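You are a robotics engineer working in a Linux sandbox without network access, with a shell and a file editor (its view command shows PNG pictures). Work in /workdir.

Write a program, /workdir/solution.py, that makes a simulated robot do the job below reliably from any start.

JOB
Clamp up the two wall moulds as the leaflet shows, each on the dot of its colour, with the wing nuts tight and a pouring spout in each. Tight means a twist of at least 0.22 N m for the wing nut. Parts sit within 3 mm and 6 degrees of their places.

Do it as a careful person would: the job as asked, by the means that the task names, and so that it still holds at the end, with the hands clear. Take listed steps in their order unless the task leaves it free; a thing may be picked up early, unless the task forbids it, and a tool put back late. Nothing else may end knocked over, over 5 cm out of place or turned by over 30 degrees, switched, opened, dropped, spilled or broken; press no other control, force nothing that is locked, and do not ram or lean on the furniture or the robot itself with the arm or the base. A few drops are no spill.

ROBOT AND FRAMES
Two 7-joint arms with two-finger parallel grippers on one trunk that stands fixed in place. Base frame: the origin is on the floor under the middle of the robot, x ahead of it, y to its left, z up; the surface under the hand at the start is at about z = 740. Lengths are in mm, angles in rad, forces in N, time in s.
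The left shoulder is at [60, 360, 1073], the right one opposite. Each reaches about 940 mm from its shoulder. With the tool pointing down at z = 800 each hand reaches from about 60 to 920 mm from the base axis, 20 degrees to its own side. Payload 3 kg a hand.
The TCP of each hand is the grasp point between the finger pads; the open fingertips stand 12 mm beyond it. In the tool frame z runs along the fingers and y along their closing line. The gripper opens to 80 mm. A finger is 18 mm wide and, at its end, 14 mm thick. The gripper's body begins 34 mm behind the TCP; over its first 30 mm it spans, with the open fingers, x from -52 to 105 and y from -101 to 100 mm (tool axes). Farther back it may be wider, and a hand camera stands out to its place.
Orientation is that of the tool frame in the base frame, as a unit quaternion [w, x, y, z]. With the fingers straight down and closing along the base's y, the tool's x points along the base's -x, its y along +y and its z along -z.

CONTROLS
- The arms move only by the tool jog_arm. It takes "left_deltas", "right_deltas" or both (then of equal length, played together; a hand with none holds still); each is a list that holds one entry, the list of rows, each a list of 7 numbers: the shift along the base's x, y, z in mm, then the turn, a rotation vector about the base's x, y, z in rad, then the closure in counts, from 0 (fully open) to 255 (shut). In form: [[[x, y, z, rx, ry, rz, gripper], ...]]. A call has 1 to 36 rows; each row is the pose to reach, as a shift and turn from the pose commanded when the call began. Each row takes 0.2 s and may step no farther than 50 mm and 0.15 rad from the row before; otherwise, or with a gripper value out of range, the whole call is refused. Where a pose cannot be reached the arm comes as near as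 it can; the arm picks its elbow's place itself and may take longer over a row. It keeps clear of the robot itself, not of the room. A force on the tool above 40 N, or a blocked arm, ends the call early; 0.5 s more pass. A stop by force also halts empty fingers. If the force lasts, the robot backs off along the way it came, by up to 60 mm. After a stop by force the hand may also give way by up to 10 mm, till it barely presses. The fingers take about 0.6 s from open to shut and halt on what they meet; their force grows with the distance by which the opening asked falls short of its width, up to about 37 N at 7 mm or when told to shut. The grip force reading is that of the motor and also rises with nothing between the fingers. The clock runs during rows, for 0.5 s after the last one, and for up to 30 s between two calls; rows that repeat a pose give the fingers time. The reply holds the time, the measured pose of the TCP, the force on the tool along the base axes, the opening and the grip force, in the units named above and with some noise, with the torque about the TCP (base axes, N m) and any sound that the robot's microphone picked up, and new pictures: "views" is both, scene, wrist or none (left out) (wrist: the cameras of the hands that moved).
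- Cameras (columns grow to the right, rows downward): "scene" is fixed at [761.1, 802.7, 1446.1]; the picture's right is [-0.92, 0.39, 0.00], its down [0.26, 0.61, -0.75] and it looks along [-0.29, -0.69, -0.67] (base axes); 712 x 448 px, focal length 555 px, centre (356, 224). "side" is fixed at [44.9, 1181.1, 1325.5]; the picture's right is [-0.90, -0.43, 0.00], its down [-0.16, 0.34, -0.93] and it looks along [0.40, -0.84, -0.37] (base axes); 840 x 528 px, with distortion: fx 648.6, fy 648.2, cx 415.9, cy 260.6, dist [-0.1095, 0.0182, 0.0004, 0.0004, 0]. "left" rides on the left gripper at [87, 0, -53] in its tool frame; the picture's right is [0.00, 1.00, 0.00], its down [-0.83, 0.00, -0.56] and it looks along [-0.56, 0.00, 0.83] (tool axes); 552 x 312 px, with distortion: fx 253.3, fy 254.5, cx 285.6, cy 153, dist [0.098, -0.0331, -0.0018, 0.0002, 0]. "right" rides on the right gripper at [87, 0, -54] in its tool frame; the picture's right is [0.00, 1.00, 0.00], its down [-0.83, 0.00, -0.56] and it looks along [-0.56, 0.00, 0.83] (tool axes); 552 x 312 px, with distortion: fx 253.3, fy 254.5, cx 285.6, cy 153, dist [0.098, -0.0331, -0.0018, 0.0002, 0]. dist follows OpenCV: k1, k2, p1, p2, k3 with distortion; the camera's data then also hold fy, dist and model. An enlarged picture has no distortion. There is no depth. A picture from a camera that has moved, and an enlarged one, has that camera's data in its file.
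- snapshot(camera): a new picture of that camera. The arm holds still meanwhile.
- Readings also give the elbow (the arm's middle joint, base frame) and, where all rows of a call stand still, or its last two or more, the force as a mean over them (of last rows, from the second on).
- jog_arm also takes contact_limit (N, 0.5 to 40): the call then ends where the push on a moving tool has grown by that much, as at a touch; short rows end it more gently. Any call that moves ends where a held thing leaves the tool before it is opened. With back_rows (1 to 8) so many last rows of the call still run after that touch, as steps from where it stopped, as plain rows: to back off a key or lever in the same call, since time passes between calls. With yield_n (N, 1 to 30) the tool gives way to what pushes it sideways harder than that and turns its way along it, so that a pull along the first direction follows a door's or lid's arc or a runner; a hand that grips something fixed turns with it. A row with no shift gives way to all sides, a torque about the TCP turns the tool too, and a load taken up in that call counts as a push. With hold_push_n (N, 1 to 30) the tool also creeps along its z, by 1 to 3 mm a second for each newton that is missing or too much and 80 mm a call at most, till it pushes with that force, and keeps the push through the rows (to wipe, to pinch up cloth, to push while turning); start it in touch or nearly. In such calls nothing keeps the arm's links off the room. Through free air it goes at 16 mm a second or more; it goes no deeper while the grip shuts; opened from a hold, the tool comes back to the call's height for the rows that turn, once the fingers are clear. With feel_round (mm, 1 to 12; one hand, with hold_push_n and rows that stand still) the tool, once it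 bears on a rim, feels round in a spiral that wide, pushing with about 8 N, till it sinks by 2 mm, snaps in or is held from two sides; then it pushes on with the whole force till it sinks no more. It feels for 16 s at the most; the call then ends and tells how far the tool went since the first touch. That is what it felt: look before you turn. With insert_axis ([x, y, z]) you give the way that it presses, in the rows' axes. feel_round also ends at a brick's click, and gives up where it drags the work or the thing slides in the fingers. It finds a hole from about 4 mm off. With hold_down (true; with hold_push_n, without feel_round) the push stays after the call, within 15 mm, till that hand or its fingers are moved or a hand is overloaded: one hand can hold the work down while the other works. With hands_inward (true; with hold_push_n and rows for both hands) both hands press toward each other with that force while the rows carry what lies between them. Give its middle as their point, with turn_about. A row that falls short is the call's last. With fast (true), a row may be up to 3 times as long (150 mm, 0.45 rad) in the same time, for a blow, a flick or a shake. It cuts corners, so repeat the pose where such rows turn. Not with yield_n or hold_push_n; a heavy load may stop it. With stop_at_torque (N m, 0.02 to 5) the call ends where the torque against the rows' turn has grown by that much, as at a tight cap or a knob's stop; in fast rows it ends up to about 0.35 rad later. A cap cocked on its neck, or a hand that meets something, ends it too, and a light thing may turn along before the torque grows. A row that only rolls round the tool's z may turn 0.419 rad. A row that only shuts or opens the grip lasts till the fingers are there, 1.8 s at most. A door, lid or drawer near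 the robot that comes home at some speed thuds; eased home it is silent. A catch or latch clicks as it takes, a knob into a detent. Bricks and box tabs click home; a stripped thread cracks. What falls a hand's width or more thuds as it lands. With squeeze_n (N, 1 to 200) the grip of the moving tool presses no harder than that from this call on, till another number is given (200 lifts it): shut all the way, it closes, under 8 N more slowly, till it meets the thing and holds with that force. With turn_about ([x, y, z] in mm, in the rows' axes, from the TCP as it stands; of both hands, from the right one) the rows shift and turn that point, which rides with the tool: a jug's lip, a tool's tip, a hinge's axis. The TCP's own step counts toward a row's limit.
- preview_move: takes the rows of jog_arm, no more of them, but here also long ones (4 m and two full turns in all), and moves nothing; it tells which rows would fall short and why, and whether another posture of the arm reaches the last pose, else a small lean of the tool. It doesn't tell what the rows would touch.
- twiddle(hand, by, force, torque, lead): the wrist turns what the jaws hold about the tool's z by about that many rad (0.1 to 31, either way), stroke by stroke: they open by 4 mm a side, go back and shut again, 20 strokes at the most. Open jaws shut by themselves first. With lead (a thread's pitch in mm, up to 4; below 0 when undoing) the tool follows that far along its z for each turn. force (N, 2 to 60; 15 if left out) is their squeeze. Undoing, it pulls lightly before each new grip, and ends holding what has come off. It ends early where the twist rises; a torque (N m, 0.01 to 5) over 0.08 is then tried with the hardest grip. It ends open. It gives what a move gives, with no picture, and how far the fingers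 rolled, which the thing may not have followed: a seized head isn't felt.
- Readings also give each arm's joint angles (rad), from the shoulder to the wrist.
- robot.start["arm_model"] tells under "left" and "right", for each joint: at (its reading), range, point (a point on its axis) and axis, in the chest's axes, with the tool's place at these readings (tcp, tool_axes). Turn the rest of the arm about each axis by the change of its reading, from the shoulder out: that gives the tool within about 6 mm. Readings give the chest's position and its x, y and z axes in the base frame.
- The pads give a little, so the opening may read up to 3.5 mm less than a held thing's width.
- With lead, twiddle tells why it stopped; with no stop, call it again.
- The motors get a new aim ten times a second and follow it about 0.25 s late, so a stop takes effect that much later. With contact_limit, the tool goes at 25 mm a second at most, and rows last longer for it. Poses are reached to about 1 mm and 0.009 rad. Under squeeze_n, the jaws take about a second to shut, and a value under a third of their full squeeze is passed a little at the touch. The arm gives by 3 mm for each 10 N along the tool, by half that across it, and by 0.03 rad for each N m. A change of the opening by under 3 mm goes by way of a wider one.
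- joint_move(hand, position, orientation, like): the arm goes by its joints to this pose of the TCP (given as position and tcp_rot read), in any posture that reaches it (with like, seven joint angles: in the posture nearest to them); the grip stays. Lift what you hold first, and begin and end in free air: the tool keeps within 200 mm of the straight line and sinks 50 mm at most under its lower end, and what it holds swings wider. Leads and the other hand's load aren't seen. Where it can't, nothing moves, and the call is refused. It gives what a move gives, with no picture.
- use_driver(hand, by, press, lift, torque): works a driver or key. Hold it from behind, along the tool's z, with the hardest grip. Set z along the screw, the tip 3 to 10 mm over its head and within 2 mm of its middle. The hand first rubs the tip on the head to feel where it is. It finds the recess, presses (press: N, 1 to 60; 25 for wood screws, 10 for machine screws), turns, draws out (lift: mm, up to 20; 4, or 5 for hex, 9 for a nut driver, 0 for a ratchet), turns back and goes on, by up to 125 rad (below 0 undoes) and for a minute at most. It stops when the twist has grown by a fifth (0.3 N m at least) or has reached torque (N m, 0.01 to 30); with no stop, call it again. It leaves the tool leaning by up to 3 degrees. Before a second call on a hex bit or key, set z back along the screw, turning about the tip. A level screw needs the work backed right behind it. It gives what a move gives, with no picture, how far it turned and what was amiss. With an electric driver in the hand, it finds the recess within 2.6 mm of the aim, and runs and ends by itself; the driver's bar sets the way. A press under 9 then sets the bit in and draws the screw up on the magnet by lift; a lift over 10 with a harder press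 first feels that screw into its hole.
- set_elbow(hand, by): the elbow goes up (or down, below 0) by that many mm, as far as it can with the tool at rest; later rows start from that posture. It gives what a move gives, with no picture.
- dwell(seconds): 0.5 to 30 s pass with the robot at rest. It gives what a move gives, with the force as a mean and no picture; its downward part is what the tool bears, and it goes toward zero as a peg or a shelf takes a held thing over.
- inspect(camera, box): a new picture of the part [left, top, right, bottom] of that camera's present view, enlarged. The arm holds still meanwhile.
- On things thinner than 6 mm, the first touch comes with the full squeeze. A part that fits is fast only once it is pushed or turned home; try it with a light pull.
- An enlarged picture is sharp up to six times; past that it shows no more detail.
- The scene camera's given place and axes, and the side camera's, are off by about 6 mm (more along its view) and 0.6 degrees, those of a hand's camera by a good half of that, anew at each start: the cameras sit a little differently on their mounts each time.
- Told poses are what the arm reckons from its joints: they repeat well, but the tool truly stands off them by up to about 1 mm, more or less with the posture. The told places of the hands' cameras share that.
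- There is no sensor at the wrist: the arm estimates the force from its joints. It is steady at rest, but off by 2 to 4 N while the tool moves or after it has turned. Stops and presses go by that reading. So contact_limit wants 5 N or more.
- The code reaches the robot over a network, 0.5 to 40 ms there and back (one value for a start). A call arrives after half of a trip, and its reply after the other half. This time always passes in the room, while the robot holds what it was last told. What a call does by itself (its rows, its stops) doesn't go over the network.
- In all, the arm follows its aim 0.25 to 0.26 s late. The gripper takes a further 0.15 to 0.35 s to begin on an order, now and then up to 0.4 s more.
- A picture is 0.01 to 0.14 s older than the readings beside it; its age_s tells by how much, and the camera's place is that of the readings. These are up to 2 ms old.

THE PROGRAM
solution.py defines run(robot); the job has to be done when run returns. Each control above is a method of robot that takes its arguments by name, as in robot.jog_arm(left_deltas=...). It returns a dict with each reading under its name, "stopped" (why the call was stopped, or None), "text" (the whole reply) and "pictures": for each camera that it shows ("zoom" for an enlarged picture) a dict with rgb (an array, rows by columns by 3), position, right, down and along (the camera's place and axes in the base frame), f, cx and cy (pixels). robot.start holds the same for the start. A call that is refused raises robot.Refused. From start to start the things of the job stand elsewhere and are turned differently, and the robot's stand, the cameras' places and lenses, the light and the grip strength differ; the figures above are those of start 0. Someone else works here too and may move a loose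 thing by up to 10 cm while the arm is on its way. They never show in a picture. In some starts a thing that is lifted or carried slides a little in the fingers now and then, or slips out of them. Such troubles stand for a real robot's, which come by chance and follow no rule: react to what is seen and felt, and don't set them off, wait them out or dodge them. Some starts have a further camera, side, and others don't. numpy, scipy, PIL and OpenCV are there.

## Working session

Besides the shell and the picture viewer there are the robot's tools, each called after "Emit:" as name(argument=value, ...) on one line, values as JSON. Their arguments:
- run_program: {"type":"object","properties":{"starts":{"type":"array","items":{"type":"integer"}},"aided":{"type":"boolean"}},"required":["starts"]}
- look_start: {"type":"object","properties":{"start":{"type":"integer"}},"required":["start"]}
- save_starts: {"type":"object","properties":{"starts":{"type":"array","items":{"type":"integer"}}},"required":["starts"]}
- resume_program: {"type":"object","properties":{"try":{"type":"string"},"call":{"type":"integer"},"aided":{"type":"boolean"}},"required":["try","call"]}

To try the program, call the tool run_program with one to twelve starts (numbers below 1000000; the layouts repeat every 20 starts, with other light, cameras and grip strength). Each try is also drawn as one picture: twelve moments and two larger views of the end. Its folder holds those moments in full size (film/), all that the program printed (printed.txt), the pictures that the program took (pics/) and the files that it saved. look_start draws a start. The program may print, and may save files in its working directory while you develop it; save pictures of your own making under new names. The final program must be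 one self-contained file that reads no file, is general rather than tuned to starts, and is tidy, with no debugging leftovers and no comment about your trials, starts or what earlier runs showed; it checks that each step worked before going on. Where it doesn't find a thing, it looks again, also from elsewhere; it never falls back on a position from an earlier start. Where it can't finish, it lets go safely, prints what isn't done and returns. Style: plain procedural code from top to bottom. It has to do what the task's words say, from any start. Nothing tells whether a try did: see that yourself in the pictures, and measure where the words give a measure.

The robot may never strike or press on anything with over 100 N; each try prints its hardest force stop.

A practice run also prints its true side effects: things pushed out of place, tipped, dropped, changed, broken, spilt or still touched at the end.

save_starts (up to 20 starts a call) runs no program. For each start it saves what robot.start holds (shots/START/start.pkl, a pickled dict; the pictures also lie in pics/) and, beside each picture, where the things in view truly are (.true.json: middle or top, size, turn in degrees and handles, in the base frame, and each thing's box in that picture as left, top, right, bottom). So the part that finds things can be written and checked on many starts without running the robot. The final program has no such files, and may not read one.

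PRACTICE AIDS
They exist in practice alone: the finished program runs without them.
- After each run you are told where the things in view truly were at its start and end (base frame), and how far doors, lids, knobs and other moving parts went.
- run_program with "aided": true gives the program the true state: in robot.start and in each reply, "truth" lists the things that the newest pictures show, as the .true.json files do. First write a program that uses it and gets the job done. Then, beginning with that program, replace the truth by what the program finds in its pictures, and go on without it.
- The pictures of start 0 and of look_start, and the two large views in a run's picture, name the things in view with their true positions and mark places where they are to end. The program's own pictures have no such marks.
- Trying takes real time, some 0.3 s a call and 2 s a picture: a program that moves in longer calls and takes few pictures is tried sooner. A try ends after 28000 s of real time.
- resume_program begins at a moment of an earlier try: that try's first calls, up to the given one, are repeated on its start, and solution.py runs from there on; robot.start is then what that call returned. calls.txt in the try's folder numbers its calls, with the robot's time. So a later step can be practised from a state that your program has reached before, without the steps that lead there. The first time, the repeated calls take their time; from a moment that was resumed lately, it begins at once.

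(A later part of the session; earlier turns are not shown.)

Emit:
run_program(starts=[0,1,3,6,8,9,11,17,14,16,18,19], aided=true)

```text
start 0: the program ran to its end; ended at 8044 s after 3427 calls; force stops 0; side effects: none; picture: runs/022_start0/film.png
truly, at the start (base frame, mm): clamp plate middle [695.0, 45.0, 787.0], turned -90.0 degrees; keyed mould half middle [632.0, 401.0, 758.0], turned -84.0 degrees; holed mould half middle [686.0, 282.0, 760.0], turned -111.0 degrees; pouring spout middle [455.0, 90.0, 763.0], turned -10.0 degrees; keyed mould half middle [770.0, -271.0, 762.0], turned -60.0 degrees; holed mould half middle [644.0, -303.0, 757.0], turned 95.0 degrees; pouring spout middle [468.0, 389.0, 763.0], turned -84.0 degrees; clamp bar middle [494.0, -89.0, 756.0], turned -4.0 degrees; wing nut middle [705.0, -167.0, 761.0], turned 145.0 degrees; wing nut middle [791.0, -112.0, 761.0], turned 125.0 degrees; wing nut middle [619.0, -191.0, 761.0], turned 82.0 degrees; moulding work board middle [655.0, 45.0, 758.0], turned -90.0 degrees
truly, at the end (base frame, mm): clamp plate middle [695.0, 45.0, 787.0], turned -90.0 degrees; keyed mould half middle [695.0, 104.0, 776.0], turned -90.0 degrees; holed mould half middle [686.0, 282.0, 760.0], turned -111.0 degrees; pouring spout middle [455.0, 90.0, 763.0], turned -10.0 degrees; keyed mould half middle [807.0, -8.0, 757.0], turned -86.0 degrees; holed mould half middle [644.0, -304.0, 757.0], turned 93.0 degrees; pouring spout middle [468.0, 389.0, 763.0], turned -84.0 degrees; clamp bar middle [493.0, -89.0, 756.0], turned -4.0 degrees; wing nut middle [705.0, -167.0, 761.0], turned 145.0 degrees; wing nut middle [791.0, -111.0, 761.0], turned 125.0 degrees; wing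 nut middle [619.0, -191.0, 761.0], turned 82.0 degrees; yellow plug middle [390.0, 658.0, 746.0], turned -91.0 degrees; red plug middle [342.0, 675.0, 746.0], turned -91.0 degrees; blue plug middle [390.0, 692.0, 746.0], turned -91.0 degrees; white plug middle [342.0, 709.0, 746.0], turned -91.0 degrees; black plug middle [390.0, 726.0, 746.0], turned -91.0 degrees
Setback: INJECTED drop of pink keyed half
Setback: INJECTED drop of blue keyed half
Setback: the blue keyed half is no longer where it was
Setback: the blue keyed half cannot be got at
Setback: the blue keyed half is not where it was left
Setback: the blue keyed half is no longer where it was
Setback: the blue keyed half is not where it was left
Not done: blue keyed half, pink holed half, blue holed half, bar, nut 1, nut 2, nut 3, spout 1, spout 2
9559 s

start 1: the program ran to its end; ended at 1176 s after 644 calls; force stops 0; side effects: none; picture: runs/022_start1/film.png
truly, at the start (base frame, mm): clamp plate middle [744.0, 98.0, 787.0], turned -89.0 degrees; keyed mould half middle [574.0, 410.0, 758.0], turned -142.0 degrees; holed mould half middle [487.0, 154.0, 756.0], turned 87.0 degrees; pouring spout middle [649.0, 42.0, 774.0], turned 144.0 degrees; keyed mould half middle [744.0, -255.0, 762.0], turned -81.0 degrees; holed mould half middle [483.0, -131.0, 756.0], turned 92.0 degrees; pouring spout middle [449.0, 242.0, 763.0], turned 175.0 degrees; clamp bar middle [589.0, 50.0, 769.0], turned -91.0 degrees; wing nut middle [516.0, 17.0, 761.0], turned -164.0 degrees; wing nut middle [763.0, -153.0, 761.0], turned -74.0 degrees; wing nut middle [510.0, -265.0, 761.0], turned 120.0 degrees; moulding work board middle [654.0, 49.0, 758.0], turned -91.0 degrees; moulding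 leaflet middle [925.0, 83.0, 873.0], turned -90.0 degrees
truly, at the end (base frame, mm): clamp plate middle [744.0, 98.0, 787.0], turned -89.0 degrees; keyed mould half middle [806.0, 66.0, 766.0], turned -89.0 degrees; holed mould half middle [421.0, 0.0, 749.0], turned 135.0 degrees; pouring spout middle [649.0, 42.0, 774.0], turned 144.0 degrees; keyed mould half middle [744.0, -255.0, 762.0], turned -81.0 degrees; holed mould half middle [483.0, -131.0, 756.0], turned 92.0 degrees; pouring spout middle [449.0, 242.0, 763.0], turned 175.0 degrees; clamp bar middle [589.0, 50.0, 769.0], turned -91.0 degrees; wing nut middle [516.0, 17.0, 761.0], turned -164.0 degrees; wing nut middle [763.0, -153.0, 761.0], turned -74.0 degrees; wing nut middle [510.0, -265.0, 761.0], turned 120.0 degrees; yellow plug middle [391.0, 658.0, 746.0], turned -91.0 degrees; red plug middle [343.0, 675.0, 746.0], turned -91.0 degrees; blue plug middle [391.0, 692.0, 746.0], turned -91.0 degrees; white plug middle [343.0, 709.0, 746.0], turned -91.0 degrees; black plug middle [391.0, 726.0, 746.0], turned -91.0 degrees
Setback: INJECTED drop of pink keyed half
Setback: the pink keyed half cannot be got at
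Setback: the pink keyed half cannot be got at
Setback: the pink keyed half cannot be got at
Setback: the pink keyed half cannot be got at
Setback: the pink keyed half cannot be got at
Setback: the pink keyed half cannot be got at
Setback: the pink keyed half cannot be got at
Setback: the pink keyed half cannot be got at
Setback: the pink keyed half cannot be got at
Setback: the pink keyed half is no longer where it was
Setback: the pink keyed half is not where it was left
Setback: the pink keyed half is hemmed in
Setback: the pink keyed half is hemmed in
Setback: the pink keyed half is hemmed in
Setback: the pink keyed half is hemmed in
Not done: pink keyed half, blue keyed half, pink holed half, blue holed half, bar, nut 1, nut 2, nut 3, spout 1, spout 2
2110 s

start 3: the program did not end by itself; ended at 787 s after 462 calls; force stops 0; side effects: none; picture: runs/022_start3/film.png
truly, at the start (base frame, mm): clamp plate middle [795.0, 95.0, 787.0], turned -90.0 degrees; keyed mould half middle [673.0, 458.0, 757.0], turned 12.0 degrees; holed mould half middle [827.0, 402.0, 760.0], turned 137.0 degrees; pouring spout middle [728.0, 338.0, 774.0], turned 18.0 degrees; keyed mould half middle [883.0, -176.0, 762.0], turned 153.0 degrees; holed mould half middle [597.0, 49.0, 758.0], turned -120.0 degrees; pouring spout middle [647.0, 250.0, 763.0], turned 173.0 degrees; clamp bar middle [690.0, 95.0, 769.0], turned -90.0 degrees; wing nut middle [709.0, -106.0, 761.0], turned 98.0 degrees; wing nut middle [735.0, -197.0, 761.0], turned 142.0 degrees; wing nut middle [752.0, -270.0, 750.0], turned 0.0 degrees; moulding work board middle [755.0, 95.0, 758.0], turned -90.0 degrees
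truly, at the end (base frame, mm): clamp plate middle [780.0, 87.0, 787.0], turned -91.0 degrees; keyed mould half middle [781.0, 145.0, 776.0], turned -91.0 degrees; holed mould half middle [782.0, 145.0, 792.0], turned 89.0 degrees; pouring spout middle [728.0, 338.0, 774.0], turned 18.0 degrees; keyed mould half middle [779.0, 28.0, 776.0], turned -91.0 degrees; holed mould half middle [779.0, 28.0, 792.0], turned -91.0 degrees; pouring spout middle [647.0, 250.0, 763.0], turned 173.0 degrees; clamp bar middle [780.0, 86.0, 807.0], turned -91.0 degrees; wing nut middle [709.0, -106.0, 761.0], turned 98.0 degrees; wing nut middle [539.0, 0.0, 750.0], turned 135.0 degrees; wing nut middle [752.0, -270.0, 750.0], turned 0.0 degrees; moulding work board middle [755.0, 95.0, 758.0], turned -90.0 degrees; yellow plug middle [491.0, 708.0, 746.0], turned -91.0 degrees; red plug middle [443.0, 725.0, 746.0], turned -91.0 degrees; blue plug middle [491.0, 742.0, 746.0], turned -91.0 degrees; white plug middle [443.0, 759.0, 746.0], turned -91.0 degrees
Setback: INJECTED drop of pink holed half
Setback: INJECTED drop of blue holed half
Setback: INJECTED drop of bar

start 6: the program ran to its end; ended at 1783 s after 1123 calls; force stops 0; side effects: none; picture: runs/022_start6/film.png
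truly, at the start (base frame, mm): clamp plate middle [745.0, -5.0, 787.0], turned -90.0 degrees; keyed mould half middle [508.0, 158.0, 751.0], turned 55.0 degrees; holed mould half middle [696.0, 344.0, 756.0], turned 8.0 degrees; pouring spout middle [611.0, 143.0, 774.0], turned -34.0 degrees; keyed mould half middle [722.0, -237.0, 762.0], turned -156.0 degrees; holed mould half middle [529.0, -97.0, 756.0], turned 125.0 degrees; pouring spout middle [807.0, 208.0, 774.0], turned -97.0 degrees; clamp bar middle [538.0, 34.0, 756.0], turned 4.0 degrees; wing nut middle [573.0, -360.0, 747.0], turned -3.0 degrees; wing nut middle [540.0, -265.0, 750.0], turned -89.0 degrees; wing nut middle [838.0, -250.0, 761.0], turned 142.0 degrees; moulding work board middle [705.0, -5.0, 758.0], turned -90.0 degrees; moulding leaflet middle [968.0, 44.0, 873.0], turned -90.0 degrees
truly, at the end (base frame, mm): clamp plate middle [744.0, -6.0, 787.0], turned -91.0 degrees; keyed mould half middle [745.0, 52.0, 776.0], turned -91.0 degrees; holed mould half middle [746.0, 53.0, 792.0], turned -91.0 degrees; pouring spout middle [743.0, -64.0, 816.0], turned 176.0 degrees; keyed mould half middle [743.0, -64.0, 776.0], turned -91.0 degrees; holed mould half middle [743.0, -64.0, 792.0], turned 89.0 degrees; pouring spout middle [745.0, 52.0, 816.0], turned -129.0 degrees; clamp bar middle [744.0, -6.0, 807.0], turned -91.0 degrees; wing nut middle [743.0, -122.0, 823.0], turned 105.0 degrees; wing nut middle [744.0, -6.0, 823.0], turned -76.0 degrees; wing nut middle [746.0, 110.0, 823.0], turned -93.0 degrees; yellow plug middle [440.0, 608.0, 746.0], turned -91.0 degrees; red plug middle [392.0, 625.0, 746.0], turned -91.0 degrees; blue plug middle [440.0, 642.0, 746.0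], turned -91.0 degrees; white plug middle [392.0, 659.0, 746.0], turned -91.0 degrees; black plug middle [440.0, 676.0, 746.0], turned -91.0 degrees
Setback: the blue keyed half is no longer where it was
Setback: the blue keyed half is not where it was left
Setback: INJECTED drop of blue holed half
Both moulds are clamped up.
3182 s

start 8: the program ran to its end; ended at 1735 s after 969 calls; force stops 0; side effects: none; picture: runs/022_start8/film.png
truly, at the start (base frame, mm): clamp plate middle [695.0, -5.0, 787.0], turned -90.0 degrees; keyed mould half middle [700.0, 334.0, 760.0], turned -6.0 degrees; holed mould half middle [478.0, 213.0, 755.0], turned 90.0 degrees; pouring spout middle [786.0, 140.0, 774.0], turned 144.0 degrees; keyed mould half middle [652.0, -276.0, 762.0], turned -169.0 degrees; holed mould half middle [520.0, -389.0, 749.0], turned -121.0 degrees; pouring spout middle [653.0, 251.0, 774.0], turned -1.0 degrees; clamp bar middle [590.0, -5.0, 769.0], turned -90.0 degrees; wing nut middle [773.0, -64.0, 761.0], turned -127.0 degrees; wing nut middle [478.0, 7.0, 747.0], turned 91.0 degrees; wing nut middle [747.0, -349.0, 750.0], turned -48.0 degrees; moulding work board middle [655.0, -5.0, 758.0], turned -90.0 degrees
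truly, at the end (base frame, mm): clamp plate middle [695.0, -5.0, 787.0], turned -90.0 degrees; keyed mould half middle [695.0, 54.0, 776.0], turned -90.0 degrees; holed mould half middle [696.0, 53.0, 792.0], turned 90.0 degrees; pouring spout middle [786.0, 140.0, 774.0], turned 144.0 degrees; keyed mould half middle [695.0, -63.0, 776.0], turned -90.0 degrees; holed mould half middle [695.0, -63.0, 792.0], turned 90.0 degrees; pouring spout middle [653.0, 251.0, 774.0], turned -1.0 degrees; clamp bar middle [777.0, -10.0, 757.0], turned -90.0 degrees; wing nut middle [440.0, -81.0, 750.0], turned 179.0 degrees; wing nut middle [478.0, 7.0, 747.0], turned 91.0 degrees; wing nut middle [747.0, -349.0, 750.0], turned -48.0 degrees; red lead middle [621.0, 624.0, 742.0]; white lead middle [621.0, 658.0, 742.0]; yellow lead middle [669.0, 607.0, 742.0]; blue lead middle [669.0, 641.0, 742.0]; black lead middle [669.0, 675.0, 742.0]
Setback: INJECTED drop of pink keyed half
Setback: INJECTED drop of pink holed half
Setback: the blue holed half is no longer where it was
Setback: the blue holed half is not where it was left
Setback: INJECTED drop of bar
Setback: the bar cannot be got at
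Setback: the bar cannot be got at
Setback: the bar cannot be got at
Setback: the bar cannot be got at
Setback: the bar cannot be got at
Setback: the bar cannot be got at
Setback: the bar cannot be got at
Setback: the bar cannot be got at
Setback: the bar cannot be got at
Setback: the bar cannot be got at
Setback: the bar cannot be got at
Setback: the bar cannot be got at
Setback: the bar cannot be got at
Setback: the bar cannot be got at
Not done: bar, nut 1, nut 2, nut 3, spout 1, spout 2
2734 s

start 9: the program ran to its end; ended at 1315 s after 668 calls; force stops 0; side effects: none; picture: runs/022_start9/film.png
truly, at the start (base frame, mm): clamp plate middle [745.0, 95.0, 787.0], turned -90.0 degrees; keyed mould half middle [708.0, 318.0, 762.0], turned -40.0 degrees; holed mould half middle [678.0, 439.0, 757.0], turned -165.0 degrees; pouring spout middle [537.0, 432.0, 763.0], turned -40.0 degrees; keyed mould half middle [849.0, -182.0, 762.0], turned 101.0 degrees; holed mould half middle [567.0, -267.0, 749.0], turned -14.0 degrees; pouring spout middle [825.0, 207.0, 774.0], turned -135.0 degrees; clamp bar middle [495.0, 131.0, 753.0], turned -131.0 degrees; wing nut middle [832.0, -40.0, 761.0], turned 6.0 degrees; wing nut middle [622.0, -75.0, 761.0], turned 62.0 degrees; wing nut middle [670.0, -269.0, 750.0], turned -71.0 degrees; moulding work board middle [705.0, 95.0, 758.0], turned -90.0 degrees
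truly, at the end (base frame, mm): clamp plate middle [745.0, 95.0, 787.0], turned -90.0 degrees; keyed mould half middle [853.0, 56.0, 758.0], turned -90.0 degrees; holed mould half middle [678.0, 439.0, 757.0], turned -165.0 degrees; pouring spout middle [537.0, 432.0, 763.0], turned -40.0 degrees; keyed mould half middle [849.0, -182.0, 762.0], turned 101.0 degrees; holed mould half middle [567.0, -267.0, 749.0], turned -14.0 degrees; pouring spout middle [825.0, 207.0, 774.0], turned -135.0 degrees; clamp bar middle [495.0, 131.0, 753.0], turned -131.0 degrees; wing nut middle [581.0, -20.0, 761.0], turned 89.0 degrees; wing nut middle [622.0, -75.0, 761.0], turned 62.0 degrees; wing nut middle [670.0, -269.0, 750.0], turned -71.0 degrees
Setback: INJECTED drop of pink keyed half
Setback: the pink keyed half cannot be got at
Setback: the pink keyed half cannot be got at
Setback: the pink keyed half cannot be got at
Setback: the pink keyed half cannot be got at
Setback: the pink keyed half cannot be got at
Setback: the pink keyed half cannot be got at
Setback: the pink keyed half cannot be got at
Setback: the pink keyed half cannot be got at
Setback: the pink keyed half cannot be got at
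Setback: the pink keyed half cannot be got at
Setback: the pink keyed half cannot be got at
Setback: the pink keyed half cannot be got at
Setback: the pink keyed half cannot be got at
Setback: the pink keyed half cannot be got at
Not done: pink keyed half, blue keyed half, pink holed half, blue holed half, bar, nut 1, nut 2, nut 3, spout 1, spout 2
2299 s

start 11: the program ran to its end; ended at 7089 s after 3515 calls; force stops 0; side effects: none; picture: runs/022_start11/film.png
truly, at the start (base frame, mm): clamp plate middle [695.0, -5.0, 787.0], turned -90.0 degrees; keyed mould half middle [665.0, 226.0, 762.0], turned -79.0 degrees; holed mould half middle [630.0, 352.0, 756.0], turned 139.0 degrees; pouring spout middle [536.0, 352.0, 763.0], turned 12.0 degrees; keyed mould half middle [596.0, -250.0, 762.0], turned 24.0 degrees; holed mould half middle [469.0, -292.0, 755.0], turned 127.0 degrees; pouring spout middle [476.0, 307.0, 763.0], turned 117.0 degrees; clamp bar middle [590.0, -5.0, 769.0], turned -90.0 degrees; wing nut middle [674.0, -244.0, 761.0], turned -103.0 degrees; wing nut middle [529.0, -35.0, 761.0], turned -122.0 degrees; wing nut middle [596.0, -376.0, 750.0], turned 100.0 degrees; moulding work board middle [655.0, -5.0, 758.0], turned -90.0 degrees; moulding leaflet middle [936.0, -4.0, 873.0], turned -91.0 degrees
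truly, at the end (base frame, mm): clamp plate middle [695.0, -5.0, 787.0], turned -90.0 degrees; keyed mould half middle [695.0, 54.0, 776.0], turned -90.0 degrees; holed mould half middle [694.0, 53.0, 792.0], turned 90.0 degrees; pouring spout middle [536.0, 352.0, 763.0], turned 12.0 degrees; keyed mould half middle [695.0, -63.0, 776.0], turned -90.0 degrees; holed mould half middle [695.0, -63.0, 792.0], turned 90.0 degrees; pouring spout middle [476.0, 307.0, 763.0], turned 117.0 degrees; clamp bar middle [782.0, 5.0, 757.0], turned -91.0 degrees; wing nut middle [674.0, -244.0, 761.0], turned -103.0 degrees; wing nut middle [529.0, -35.0, 761.0], turned -122.0 degrees; wing nut middle [596.0, -376.0, 750.0], turned 100.0 degrees; yellow plug middle [390.0, 608.0, 746.0], turned -91.0 degrees; red plug middle [342.0, 625.0, 746.0], turned -91.0 degrees; blue plug middle [390.0, 642.0, 746.0], turned -91.0 degrees; white plug middle [342.0, 659.0, 746.0], turned -91.0 degrees; black plug middle [390.0, 676.0, 746.0], turned -91.0 degrees
Setback: INJECTED drop of pink keyed half
Setback: the pink keyed half is not where it was left
Setback: the blue keyed half is no longer where it was
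Setback: the blue keyed half is not where it was left
Setback: INJECTED drop of blue keyed half
Setback: INJECTED drop of pink holed half
Setback: INJECTED drop of bar
Not done: bar, nut 1, nut 2, nut 3, spout 1, spout 2
7950 s

start 17: the program ran to its end; ended at 2858 s after 1494 calls; force stops 0; side effects: none; picture: runs/022_start17/film.png
truly, at the start (base frame, mm): clamp plate middle [748.0, -2.0, 787.0], turned -90.0 degrees; keyed mould half middle [816.0, 298.0, 762.0], turned -165.0 degrees; holed mould half middle [695.0, 238.0, 760.0], turned -90.0 degrees; pouring spout middle [677.0, 326.0, 774.0], turned -15.0 degrees; keyed mould half middle [823.0, -248.0, 762.0], turned -90.0 degrees; holed mould half middle [550.0, -15.0, 759.0], turned -140.0 degrees; pouring spout middle [553.0, 224.0, 763.0], turned -144.0 degrees; clamp bar middle [643.0, -2.0, 769.0], turned -90.0 degrees; wing nut middle [497.0, -252.0, 750.0], turned -103.0 degrees; wing nut middle [712.0, -288.0, 761.0], turned -146.0 degrees; wing nut middle [566.0, -285.0, 761.0], turned -111.0 degrees; moulding work board middle [708.0, -2.0, 758.0], turned -90.0 degrees
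truly, at the end (base frame, mm): clamp plate middle [739.0, -10.0, 787.0], turned -92.0 degrees; keyed mould half middle [742.0, 48.0, 776.0], turned -92.0 degrees; holed mould half middle [742.0, 48.0, 792.0], turned -92.0 degrees; pouring spout middle [678.0, 326.0, 774.0], turned -15.0 degrees; keyed mould half middle [734.0, -61.0, 794.0], turned -87.0 degrees; holed mould half middle [737.0, -68.0, 774.0], turned -92.0 degrees; pouring spout middle [553.0, 224.0, 763.0], turned -144.0 degrees; clamp bar middle [740.0, -11.0, 811.0], turned -92.0 degrees; wing nut middle [497.0, -252.0, 750.0], turned -103.0 degrees; wing nut middle [712.0, -288.0, 761.0], turned -146.0 degrees; wing nut middle [566.0, -285.0, 761.0], turned -111.0 degrees; red lead middle [671.0, 624.0, 742.0]; white lead middle [671.0, 658.0, 742.0]
Setback: INJECTED drop of blue keyed half
Setback: the blue keyed half is not where it was left
Setback: the pink holed half is no longer where it was
Setback: the blue holed half is not where it was left
Setback: the fingers did not get hold of the pink holed half
Setback: the pink holed half is not where it was left
Setback: INJECTED drop of pink holed half
Setback: INJECTED drop of blue holed half
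Setback: the bar does not sit in its place
Setback: INJECTED drop of bar
Setback: the bar does not sit in its place
Setback: the bar has slipped from the fingers
Setback: the bar does not sit in its place
Setback: the bar does not sit in its place
Setback: the bar does not sit in its place
Setback: the bar does not sit in its place
Setback: the bar does not sit in its place
Setback: the bar does not sit in its place
Setback: the bar does not sit in its place
Setback: the bar does not sit in its place
Setback: the bar does not sit in its place
Setback: the bar does not sit in its place
Setback: the bar does not sit in its place
Not done: bar, nut 1, nut 2, nut 3, spout 1, spout 2
4679 s

start 14: the program ran to its end; ended at 2007 s after 1264 calls; force stops 0; side effects: none; picture: runs/022_start14/film.png
truly, at the start (base frame, mm): clamp plate middle [695.0, 95.0, 787.0], turned -90.0 degrees; keyed mould half middle [749.0, 305.0, 762.0], turned 8.0 degrees; holed mould half middle [629.0, 380.0, 760.0], turned 62.0 degrees; pouring spout middle [732.0, 438.0, 763.0], turned -49.0 degrees; keyed mould half middle [641.0, -122.0, 762.0], turned -64.0 degrees; holed mould half middle [468.0, 22.0, 755.0], turned -66.0 degrees; pouring spout middle [573.0, -4.0, 774.0], turned 77.0 degrees; clamp bar middle [448.0, 259.0, 746.0], turned 95.0 degrees; wing nut middle [781.0, -163.0, 761.0], turned -69.0 degrees; wing nut middle [617.0, -221.0, 761.0], turned 91.0 degrees; wing nut middle [523.0, -219.0, 761.0], turned -66.0 degrees; moulding work board middle [655.0, 95.0, 758.0], turned -90.0 degrees
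truly, at the end (base frame, mm): clamp plate middle [684.0, 96.0, 787.0], turned -88.0 degrees; keyed mould half middle [682.0, 153.0, 776.0], turned -88.0 degrees; holed mould half middle [681.0, 153.0, 792.0], turned 92.0 degrees; pouring spout middle [681.0, 154.0, 816.0], turned 43.0 degrees; keyed mould half middle [686.0, 38.0, 776.0], turned -88.0 degrees; holed mould half middle [685.0, 38.0, 792.0], turned -88.0 degrees; pouring spout middle [686.0, 38.0, 816.0], turned 80.0 degrees; clamp bar middle [683.0, 96.0, 807.0], turned 92.0 degrees; wing nut middle [680.0, 212.0, 822.0], turned -66.0 degrees; wing nut middle [688.0, -20.0, 823.0], turned -111.0 degrees; wing nut middle [684.0, 96.0, 823.0], turned -83.0 degrees; red lead middle [621.0, 724.0, 742.0]
Setback: INJECTED drop of pink keyed half
Setback: the pink keyed half is not where it was left
Setback: INJECTED drop of blue keyed half
Setback: the spout 2 is not where it was left
Setback: INJECTED drop of blue holed half
Setback: INJECTED drop of bar
Setback: the nut 2 is no longer where it was
Setback: the nut 2 is not where it was left
Both moulds are clamped up.
3349 s

start 16: the program ran to its end; ended at 1394 s after 645 calls; force stops 0; side effects: none; picture: runs/022_start16/film.png
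truly, at the start (base frame, mm): clamp plate middle [730.0, 23.0, 787.0], turned 77.0 degrees; keyed mould half middle [786.0, 325.0, 762.0], turned -120.0 degrees; holed mould half middle [641.0, 324.0, 760.0], turned 40.0 degrees; pouring spout middle [476.0, 115.0, 763.0], turned 96.0 degrees; keyed mould half middle [660.0, -307.0, 759.0], turned -112.0 degrees; holed mould half middle [464.0, -202.0, 755.0], turned -144.0 degrees; pouring spout middle [461.0, 226.0, 763.0], turned 12.0 degrees; clamp bar middle [590.0, 45.0, 769.0], turned -90.0 degrees; wing nut middle [518.0, -104.0, 761.0], turned 0.0 degrees; wing nut middle [480.0, -44.0, 750.0], turned 35.0 degrees; wing nut middle [792.0, -228.0, 761.0], turned 27.0 degrees; moulding work board middle [655.0, 45.0, 758.0], turned -90.0 degrees
truly, at the end (base frame, mm): clamp plate middle [730.0, 23.0, 787.0], turned 77.0 degrees; keyed mould half middle [717.0, -33.0, 776.0], turned 78.0 degrees; holed mould half middle [641.0, 324.0, 760.0], turned 40.0 degrees; pouring spout middle [476.0, 115.0, 763.0], turned 96.0 degrees; keyed mould half middle [794.0, 34.0, 771.0], turned 71.0 degrees; holed mould half middle [464.0, -202.0, 755.0], turned -144.0 degrees; pouring spout middle [461.0, 226.0, 763.0], turned 12.0 degrees; clamp bar middle [590.0, 45.0, 769.0], turned -90.0 degrees; wing nut middle [518.0, -104.0, 761.0], turned 0.0 degrees; wing nut middle [480.0, -44.0, 750.0], turned 35.0 degrees; wing nut middle [792.0, -228.0, 761.0], turned 27.0 degrees; red lead middle [621.0, 674.0, 742.0]; yellow lead middle [669.0, 657.0, 742.0]; white lead middle [621.0, 708.0, 742.0]
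Setback: INJECTED drop of blue keyed half
Setback: the blue keyed half cannot be got at
Setback: the blue keyed half cannot be got at
Setback: the blue keyed half cannot be got at
Setback: the blue keyed half cannot be got at
Setback: the blue keyed half cannot be got at
Setback: the blue keyed half cannot be got at
Setback: the blue keyed half cannot be got at
Setback: the blue keyed half cannot be got at
Setback: the blue keyed half cannot be got at
Setback: the blue keyed half cannot be got at
Setback: the blue keyed half cannot be got at
Setback: the blue keyed half cannot be got at
Setback: the blue keyed half cannot be got at
Setback: the blue keyed half cannot be got at
Not done: blue keyed half, pink holed half, blue holed half, bar, nut 1, nut 2, nut 3, spout 1, spout 2
2735 s

start 18: the program ran to its end; ended at 1730 s after 1110 calls; force stops 0; side effects: none; picture: runs/022_start18/film.png
truly, at the start (base frame, mm): clamp plate middle [745.0, 95.0, 787.0], turned -90.0 degrees; keyed mould half middle [832.0, 382.0, 762.0], turned 123.0 degrees; holed mould half middle [504.0, 416.0, 749.0], turned -59.0 degrees; pouring spout middle [667.0, 309.0, 774.0], turned 1.0 degrees; keyed mould half middle [552.0, -195.0, 762.0], turned -135.0 degrees; holed mould half middle [742.0, -259.0, 756.0], turned -134.0 degrees; pouring spout middle [671.0, 351.0, 774.0], turned -93.0 degrees; clamp bar middle [640.0, 95.0, 769.0], turned -90.0 degrees; wing nut middle [529.0, 180.0, 750.0], turned -123.0 degrees; wing nut middle [562.0, -111.0, 761.0], turned -5.0 degrees; wing nut middle [511.0, 37.0, 750.0], turned 59.0 degrees; moulding work board middle [705.0, 95.0, 758.0], turned -90.0 degrees; yellow plug middle [440.0, 708.0, 746.0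], turned -91.0 degrees; red lead middle [671.0, 724.0, 742.0]; yellow lead middle [719.0, 707.0, 742.0]; blue plug middle [440.0, 742.0, 746.0], turned -91.0 degrees
truly, at the end (base frame, mm): clamp plate middle [746.0, 95.0, 787.0], turned -90.0 degrees; keyed mould half middle [747.0, 153.0, 776.0], turned -90.0 degrees; holed mould half middle [747.0, 154.0, 792.0], turned -90.0 degrees; pouring spout middle [668.0, 309.0, 774.0], turned 1.0 degrees; keyed mould half middle [746.0, 37.0, 776.0], turned -90.0 degrees; holed mould half middle [747.0, 37.0, 792.0], turned -90.0 degrees; pouring spout middle [672.0, 351.0, 774.0], turned -93.0 degrees; clamp bar middle [746.0, 95.0, 807.0], turned -91.0 degrees; wing nut middle [755.0, 259.0, 761.0], turned 0.0 degrees; wing nut middle [563.0, -111.0, 761.0], turned -5.0 degrees; wing nut middle [746.0, 95.0, 823.0], turned 108.0 degrees; yellow plug middle [440.0, 708.0, 746.0], turned -91.0 degrees; red plug middle [392.0, 725.0, 746.0], turned -91.0 degrees; blue plug middle [440.0, 742.0, 746.0], turned -91.0 degrees; white plug middle [392.0, 759.0, 746.0], turned -91.0 degrees; black plug middle [440.0, 776.0, 746.0], turned -91.0 degrees
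Setback: INJECTED drop of pink keyed half
Setback: INJECTED drop of blue holed half
Setback: INJECTED drop of bar
Setback: INJECTED drop of nut 2
Setback: the nut 2 is no longer where it was
Setback: the nut 2 is no longer where it was
Setback: the nut 2 is no longer where it was
Setback: the nut 2 is no longer where it was
Setback: the nut 2 is no longer where it was
Setback: the nut 2 is no longer where it was
Setback: the nut 2 is no longer where it was
Setback: the nut 2 is no longer where it was
Setback: the nut 2 is no longer where it was
Setback: the nut 2 is no longer where it was
Setback: the nut 2 is no longer where it was
Setback: the nut 2 is no longer where it was
Setback: the nut 2 is no longer where it was
Setback: the nut 2 is no longer where it was
Not done: nut 2, nut 3, spout 1, spout 2
2871 s

start 19: the program ran to its end; ended at 1505 s after 939 calls; force stops 0; side effects: none; picture: runs/022_start19/film.png
truly, at the start (base frame, mm): clamp plate middle [750.0, 23.0, 787.0], turned 101.0 degrees; keyed mould half middle [646.0, 403.0, 759.0], turned -39.0 degrees; holed mould half middle [502.0, 265.0, 749.0], turned -18.0 degrees; pouring spout middle [506.0, 108.0, 763.0], turned -116.0 degrees; keyed mould half middle [568.0, -234.0, 762.0], turned -28.0 degrees; holed mould half middle [550.0, -92.0, 759.0], turned 13.0 degrees; pouring spout middle [787.0, 348.0, 774.0], turned -161.0 degrees; clamp bar middle [514.0, 28.0, 754.0], turned -4.0 degrees; wing nut middle [564.0, 184.0, 761.0], turned -109.0 degrees; wing nut middle [760.0, -272.0, 761.0], turned 106.0 degrees; wing nut middle [658.0, -190.0, 761.0], turned -89.0 degrees; moulding work board middle [705.0, 45.0, 758.0], turned -90.0 degrees
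truly, at the end (base frame, mm): clamp plate middle [749.0, 18.0, 787.0], turned 101.0 degrees; keyed mould half middle [760.0, -38.0, 776.0], turned 101.0 degrees; holed mould half middle [502.0, 265.0, 749.0], turned -18.0 degrees; pouring spout middle [506.0, 108.0, 763.0], turned -116.0 degrees; keyed mould half middle [664.0, 2.0, 772.0], turned 95.0 degrees; holed mould half middle [549.0, -96.0, 759.0], turned 12.0 degrees; pouring spout middle [785.0, 344.0, 774.0], turned -161.0 degrees; clamp bar middle [509.0, 37.0, 754.0], turned -22.0 degrees; wing nut middle [563.0, 180.0, 761.0], turned -109.0 degrees; wing nut middle [760.0, -277.0, 761.0], turned 107.0 degrees; wing nut middle [657.0, -195.0, 761.0], turned -89.0 degrees; yellow plug middle [440.0, 658.0, 746.0], turned -91.0 degrees; blue plug middle [440.0, 692.0, 746.0], turned -91.0 degrees; red lead middle [671.0, 674.0, 742.0]
Setback: INJECTED drop of pink keyed half
Setback: INJECTED drop of blue keyed half
Setback: the blue keyed half is not where it was left
Setback: the blue keyed half is not where it was left
Setback: the blue keyed half is not where it was left
Setback: the blue keyed half is not where it was left
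Setback: the blue keyed half is not where it was left
Setback: the blue keyed half is not where it was left
Setback: the blue keyed half is not where it was left
Setback: the blue keyed half is not where it was left
Setback: the blue keyed half is not where it was left
Setback: the blue keyed half is not where it was left
Setback: the blue keyed half is not where it was left
Setback: the blue keyed half is not where it was left
Setback: the blue keyed half is not where it was left
Setback: the blue keyed half is not where it was left
Not done: blue keyed half, pink holed half, blue holed half, bar, nut 1, nut 2, nut 3, spout 1, spout 2
2291 s
```

```bash
cd /workdir; tail -5 runs/022_start3/dev.txt | cut -c1-200; tail -5 runs/022_start3/printed.txt; ls runs/022_start3 | grep -v jpg; grep -h "TRUTH\|CHEAT" runs/022_start*/dev.txt | awk '{print $NF}' | sort | uniq -c;  grep -H "TRUTH" runs/022_start*/dev.txt | grep NOTFOUND | cut -c1-200; ls runs/022_start0/film | tail -3
```

```text
[439 744.2 1233]    reply: right hand out of reach, approached as far as the arm can: row 1
[443 751.8 1240] accept last_look nut 1 [ 735.2 -196.9  752.2] yaw 142.0 tilt 0.9 q 0.80/214 ERR [ 0.2 -0.   1.2] 0.0 0.9
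[445 753.9 1242] accept last_look nut 1 [ 735.1 -197.1  751.8] yaw 142.0 tilt 0.3 q 0.88/210 ERR [ 0.2 -0.1  0.8] -0.0 0.3
[456 775.0 1277]    reply: stopped in row 13 (right hand): the force on the tool changed by as much as was asked; the commanded pose now 
[462 787.3 1289] accept look_again nut 1 [539.1   0.6 739. ] yaw 134.9 tilt 0.9 q 0.74/503 ERR [-0.   0.5 -1. ] -0.1 0.9
Setback: INJECTED drop of pink holed half
Setback: INJECTED drop of blue holed half
Setback: INJECTED drop of bar
calls.txt
dev.txt
film
film.png
joints.txt
pics
printed.txt
solution.py
     30 FOUND
09_5302s.png
10_6861s.png
11_8044s.png
```

```bash
cd /workdir && cat > tools/brief.sh <<'E'
# brief.sh RUN FROM TO [PATTERN]: short log between calls
grep -v "reply: \(left\|right\) hand out of reach\|force on the tool changed\|twist \[\|> survey\|> recover\|find_plate\|> fetch\|refit_plate" $1/dev.txt | awk -v a=$2 -v b=$3 '{c=substr($1,2)+0; if(c>=a&&c<=b){$1=c;$2="";$3="";print}}' | tr -s ' ' | grep "${4:-.}" | cut -c1-140
E
bash tools/brief.sh runs/022_start17 0 420 "blue\|PRINT" | head -40; echo; bash tools/brief.sh runs/022_start0 200 900 "pick\|slide\|look_again\|PRINT\|find_" | head -40
```

```text
70 accept name_block blue keyed half [ 822.1 -247.3 750.4] yaw -90.5 tilt 0.3 q 0.80/778 ERR [-0.9 0.7 -0.1] -0.5 0.3
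76 accept name_block blue holed half [550.7 -14.6 750. ] yaw 40.4 tilt 10.8 q 0.98/439 ERR [-0.9 0.4 -0.2] 0.4 -0.2
137 accept last_look blue keyed half [ 822.1 -247.2 749.9] yaw -90.4 tilt 0.2 q 0.90/325 ERR [-0.9 0.7 -0.6] -0.4 0.2
139 accept last_look blue keyed half [ 821.9 -247. 750.2] yaw -90.4 tilt 0.2 q 0.83/323 ERR [-1.1 1. -0.3] -0.4 0.2
149 PRINT Setback: INJECTED drop of blue keyed half
177 accept name_block blue keyed half [795.3 -62.7 782. ] yaw -90.6 tilt 177.1 q 0.56/341 ERR [-2.1 -0.8 -4.4] -0.6 146.1
178 TRUTH blue keyed half [([798.0, -62.0, 775.0], -90.0, 31)] FOUND
182 accept last_look blue keyed half [794.1 -61.8 781.6] yaw -90.7 tilt 179.7 q 0.43/182 ERR [-3.9 0.1 -4.9] -0.7 148.7
184 accept last_look blue keyed half [792.6 -60.5 780.9] yaw -92.7 tilt 177.3 q 0.54/170 ERR [-5.7 1. -5.6] -2.7 146.3
193 REJECT look_again blue keyed half [789.7 -74.6 778.5] yaw -89.6 tilt 178.1 q 0.35/333 ERR [-10.7 0.5 -7. ] 0.4 149.1
193 PRINT Setback: the blue keyed half is not where it was left
224 REJECT name_block blue keyed half [789.4 -74.5 778.3] yaw 90.0 tilt 179.5 q 0.31/331 ERR [-10.7 0.5 -7.2] 180.0 150.5
229 accept name_block blue keyed half [567.2 2.3 771.1] yaw -139.6 tilt 169.0 q 0.49/345 ERR [-178.6 -53.7 -16.2] -48.6 169.0
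233 accept last_look blue keyed half [567. 1.5 770.9] yaw -139.6 tilt 169.2 q 0.57/112 ERR [-178.8 -54.4 -16.4] -48.6 169.2
235 accept last_look blue keyed half [563. -2.5 770.5] yaw -139.6 tilt 170.4 q 0.56/130 ERR [-183.1 -58. -16.8] -48.6 170.4
255 accept look_again blue keyed half [479.5 79.9 758.2] yaw 89.9 tilt 179.6 q 0.91/480 ERR [-268.5 24. -29.3] -179.1 179.6
259 accept last_look blue keyed half [479.7 79.7 757.6] yaw 89.8 tilt 179.9 q 1.00/148 ERR [-268.3 23.7 -29.9] -179.2 179.9
261 accept last_look blue keyed half [479.7 79.6 757.6] yaw 89.8 tilt 179.9 q 0.97/194 ERR [-268.3 23.6 -29.9] -179.2 179.9
283 accept look_again blue keyed half [440.3 -66.4 782.7] yaw 61.4 tilt 89.9 q 0.73/652 ERR [-307.7 -133.9 6.7] 152.4 89.9
287 accept last_look blue keyed half [440.8 -66.5 782.2] yaw 112.9 tilt 89.7 q 0.66/130 ERR [-307.2 -134. 6.2] -156.1 89.7
289 accept last_look blue keyed half [440.9 -66.6 782.3] yaw 113.5 tilt 89.6 q 0.66/155 ERR [-307.1 -134.1 6.4] -155.5 89.6
320 accept look_again blue keyed half [745.3 -60. 764.9] yaw -90.2 tilt 0.1 q 0.47/746 ERR [-73.7 18. 14.4] 0.8 0.1
326 PRINT Setback: the pink holed half is no longer where it was
360 REJECT look_again blue holed half [561.5 -20.3 746.9] yaw 62.8 tilt 15.3 q 0.11/426 ERR [-186.7 40. -18.4] -27.2 -164.7
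360 PRINT Setback: the blue holed half is not where it was left
365 accept name_block blue holed half [817.6 -77.4 750.6] yaw 88.9 tilt 0.7 q 0.78/377 ERR [ 71.7 -16.3 -14.4] -1.1 -179.3
375 PRINT Setback: the fingers did not get hold of the pink holed half
407 PRINT Setback: the pink holed half is not where it was left

215 accept look_again pink keyed half [696. 103.7 764.6] yaw -90.2 tilt 0.3 q 0.82/671 ERR [ 1. -0.4 0.1] -0.2 0.3
231 PRINT Setback: INJECTED drop of blue keyed half
277 accept look_again blue keyed half [812.3 20. 764.9] yaw -88.5 tilt 167.4 q 0.55/440 ERR [-0.2 -0.5 -3.3] 0.5 8.4
282 PRINT Setback: the blue keyed half is no longer where it was
312 accept look_again blue keyed half [812.8 20.5 763.9] yaw -88.8 tilt 168.0 q 0.55/423 ERR [ 0.4 -0.1 -4.3] 0.2 9.0
316 accept look_again spout 2 [455.7 90.1 740.2] yaw -0.0 tilt 0.3 q 0.97/416 ERR [0.6 0.1 0.2] 10.0 0.3
334 accept look_again blue keyed half [813.2 5.3 762.4] yaw -88.9 tilt 169.7 q 0.51/372 ERR [ 1.2 -1.2 -6. ] 1.1 10.7
351 accept look_again blue keyed half [813.5 -7.4 761.2] yaw -90.1 tilt 171.4 q 0.47/336 ERR [ 1.8 -1.1 -7.1] -1.1 12.4
368 accept look_again blue keyed half [808. 7.3 762.4] yaw -85.1 tilt 172.4 q 0.53/337 ERR [-0.5 0.6 -6. ] 0.9 13.4
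383 accept look_again blue keyed half [808.8 -5.1 760.4] yaw -85.4 tilt 177.6 q 0.60/325 ERR [ 0.6 -0.7 -8.1] -0.4 18.6
383 PRINT Setback: the blue keyed half cannot be got at
412 REJECT look_again blue keyed half [809. -4.2 759.4] yaw -85.5 tilt 177.8 q 0.43/323 ERR [ 0.8 0.2 -9.1] -0.5 18.8
412 PRINT Setback: the blue keyed half is not where it was left
416 accept look_again spout 1 [468.9 389.2 740. ] yaw 0.0 tilt 0.2 q 0.97/416 ERR [ 0.8 0.2 -0. ] 84.0 0.2
420 accept look_again spout 2 [456. 90.2 740.1] yaw -0.0 tilt 0.5 q 0.98/415 ERR [0.8 0.2 0.1] 10.0 0.5
434 PRINT Setback: the blue keyed half is no longer where it was
466 REJECT look_again blue keyed half [ 634.9 -296. 785.3] yaw 90.7 tilt 176.8 q 0.37/443 ERR [-173.3 -291.4 16.9] 175.7 17.8
466 PRINT Setback: the blue keyed half is not where it was left
472 accept look_again spout 2 [455.8 90.2 740. ] yaw -0.0 tilt 0.4 q 0.97/415 ERR [0.7 0.2 0. ] 10.0 0.4
507 accept look_again blue keyed half [811.6 4.1 766.5] yaw -85.0 tilt 159.3 q 0.60/412 ERR [ 0.6 0. -1.3] 0.0 0.3
522 accept look_again blue keyed half [812.2 -10.2 767.2] yaw -86.3 tilt 159.3 q 0.62/451 ERR [ 1.2 -0.1 -0.5] -0.3 0.3
540 accept look_again blue keyed half [811.7 -1.7 766.8] yaw -86.0 tilt 158.4 q 0.72/412 ERR [ 0.5 0.3 -0.9] 0.0 -0.6
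556 accept look_again blue keyed half [811. 6.6 766.8] yaw -85.9 tilt 159.6 q 0.60/445 ERR [ 0. 0.6 -1. ] 0.1 0.6
571 accept look_again blue keyed half [812. -8.5 767.3] yaw -86.1 tilt 159.4 q 0.62/451 ERR [ 0.9 -0.4 -0.5] -0.1 0.4
589 accept look_again blue keyed half [811. -0.3 766.7] yaw -85.6 tilt 159.3 q 0.60/412 ERR [-0.1 -0.3 -1. ] 0.4 0.3
603 accept look_again blue keyed half [811.4 8. 766.5] yaw -86.0 tilt 159.7 q 0.66/430 ERR [ 0.4 0. -1.3] -0.0 0.7
619 accept look_again blue keyed half [812.5 -5.9 766.9] yaw -86.6 tilt 159.3 q 0.64/451 ERR [ 0.4 0.2 -0.9] -0.6 0.3
637 accept look_again blue keyed half [810.9 2.6 767.1] yaw -85.6 tilt 159.3 q 0.53/425 ERR [-0.2 0.6 -0.6] 0.4 0.3
652 accept look_again blue keyed half [812. -11.6 767.7] yaw -86.3 tilt 159.2 q 0.61/451 ERR [ 0.9 0.5 -0.1] -0.3 0.2
670 accept look_again blue keyed half [811.4 -3.5 766.5] yaw -85.5 tilt 159.3 q 0.60/412 ERR [ 0.3 0.5 -1.2] 0.5 0.3
687 accept look_again blue keyed half [811.2 4.2 766.9] yaw -85.6 tilt 159.2 q 0.59/424 ERR [ 0.2 0.1 -0.9] 0.4 0.2
701 accept look_again blue keyed half [811.2 12.3 766.4] yaw -86.0 tilt 159.7 q 0.62/434 ERR [ 0.2 0.3 -1.4] -0.0 0.7
717 accept look_again blue keyed half [810.8 19.9 766.8] yaw -86.1 tilt 159.7 q 0.57/445 ERR [-0.2 -0.1 -1. ] -0.1 0.7
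732 accept look_again blue keyed half [812.5 4.8 766.8] yaw -86.6 tilt 159.4 q 0.66/444 ERR [ 1.5 -0.1 -1. ] -0.6 0.4
747 accept look_again blue keyed half [812.7 -9.6 767.3] yaw -86.9 tilt 159.3 q 0.61/451 ERR [ 0.6 0.5 -0.5] 0.1 0.3
764 accept look_again blue keyed half [811.6 -0.9 766.4] yaw -85.6 tilt 159.3 q 0.62/429 ERR [ 0.5 0.1 -1.3] 0.4 0.3
780 accept look_again blue keyed half [812. 6.7 766.7] yaw -85.7 tilt 158.2 q 0.62/426 ERR [ 0.7 0.6 -1. ] 0.3 -0.8
795 accept look_again blue keyed half [812.1 -7.4 767.5] yaw -86.1 tilt 159.3 q 0.61/451 ERR [ 1. -0.3 -0.3] -0.1 0.3
812 accept look_again blue keyed half [811.5 1.1 766.3] yaw -85.5 tilt 159.3 q 0.63/423 ERR [ 0.4 0.1 -1.4] 0.5 0.3
827 accept look_again blue keyed half [812.1 -14. 767.3] yaw -86.6 tilt 159.3 q 0.63/451 ERR [ 1. 0.1 -0.4] -0.6 0.3
```

```bash
cd /workdir && ls -l --time-style=full-iso runs/022_start3/{calls.txt,dev.txt,film.png,printed.txt} runs/022_start1/{dev.txt,film.png} runs/022_start0/film.png | cut -c24-; tail -4 runs/022_start3/calls.txt | cut -c1-200; tail -12 runs/022_start3/dev.txt | cut -c1-160; cat runs/022_start3/printed.txt; wc runs/022_start3/dev.txt runs/022_start1/dev.txt; grep -c "> " runs/022_start3/dev.txt runs/022_start1/dev.txt
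```

```text
t 1648778 1970-01-01 00:00:00.000000000 +0000 runs/022_start0/film.png
t   15029 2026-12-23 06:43:21.736715789 +0000 runs/022_start1/dev.txt
t 1604017 1970-01-01 00:00:00.000000000 +0000 runs/022_start1/film.png
t    9111 1970-01-01 00:00:00.000000000 +0000 runs/022_start3/calls.txt
t   11833 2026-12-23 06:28:48.919245926 +0000 runs/022_start3/dev.txt
t 1571439 1970-01-01 00:00:00.000000000 +0000 runs/022_start3/film.png
t     114 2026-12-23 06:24:54.823256439 +0000 runs/022_start3/printed.txt
459 785.0 s jog_arm
460 785.1 s inspect
461 787.3 s jog_arm
462 787.4 s inspect
[413 691.6 1132] accept last_look bar [638.6 -12.4 758.3] yaw 86.7 tilt 17.6 q 0.99/255 ERR [-0.2 -0.3 -0. ] -0.3 0.6
[415 693.9 1137] accept last_look bar [638.4 -12.8 758.2] yaw 86.7 tilt 16.7 q 1.00/195 ERR [-0.3 -0.7 -0. ] -0.3 -0.3
[423 705.6 1156]    reply: left hand out of reach, approached as far as the arm can: row 1
[425 707.0 1161] accept refit_plate plate [779.2  86.4 751.4] yaw -91.5 tilt 0.4 q 0.46/2139 ERR [-0.5 -0.5  0.4] -0.5 0.4
[431 721.1 1194]    reply: stopped in row 34 (left hand): the force on the tool changed by as much as was asked; the commanded pose now l
[437 731.2 1210] accept look_again bar [779.7  86.2 800.7] yaw 88.6 tilt 0.2 q 0.92/706 ERR [-0.3  0.2 -0.3] -0.4 0.2
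[437 731.2 1213] accept refit_plate plate [779.9  86.9 750.4] yaw -91.5 tilt 0.2 q 0.37/2249 ERR [-0.2 -0.2 -0.6] -0.5 0.2
[439 744.2 1233]    reply: right hand out of reach, approached as far as the arm can: row 1
[443 751.8 1240] accept last_look nut 1 [ 735.2 -196.9  752.2] yaw 142.0 tilt 0.9 q 0.80/214 ERR [ 0.2 -0.   1.2] 0.0 0.9
[445 753.9 1242] accept last_look nut 1 [ 735.1 -197.1  751.8] yaw 142.0 tilt 0.3 q 0.88/210 ERR [ 0.2 -0.1  0.8] -0.0 0.3
[456 775.0 1277]    reply: stopped in row 13 (right hand): the force on the tool changed by as much as was asked; the commanded pose now 
[462 787.3 1289] accept look_again nut 1 [539.1   0.6 739. ] yaw 134.9 tilt 0.9 q 0.74/503 ERR [-0.   0.5 -1. ] -0.1 0.9
Setback: INJECTED drop of pink holed half
Setback: INJECTED drop of blue holed half
Setback: INJECTED drop of bar
  106  2172 11833 runs/022_start3/dev.txt
  139  2762 15029 runs/022_start1/dev.txt
  245  4934 26862 total
runs/022_start3/dev.txt:0
runs/022_start1/dev.txt:0
```

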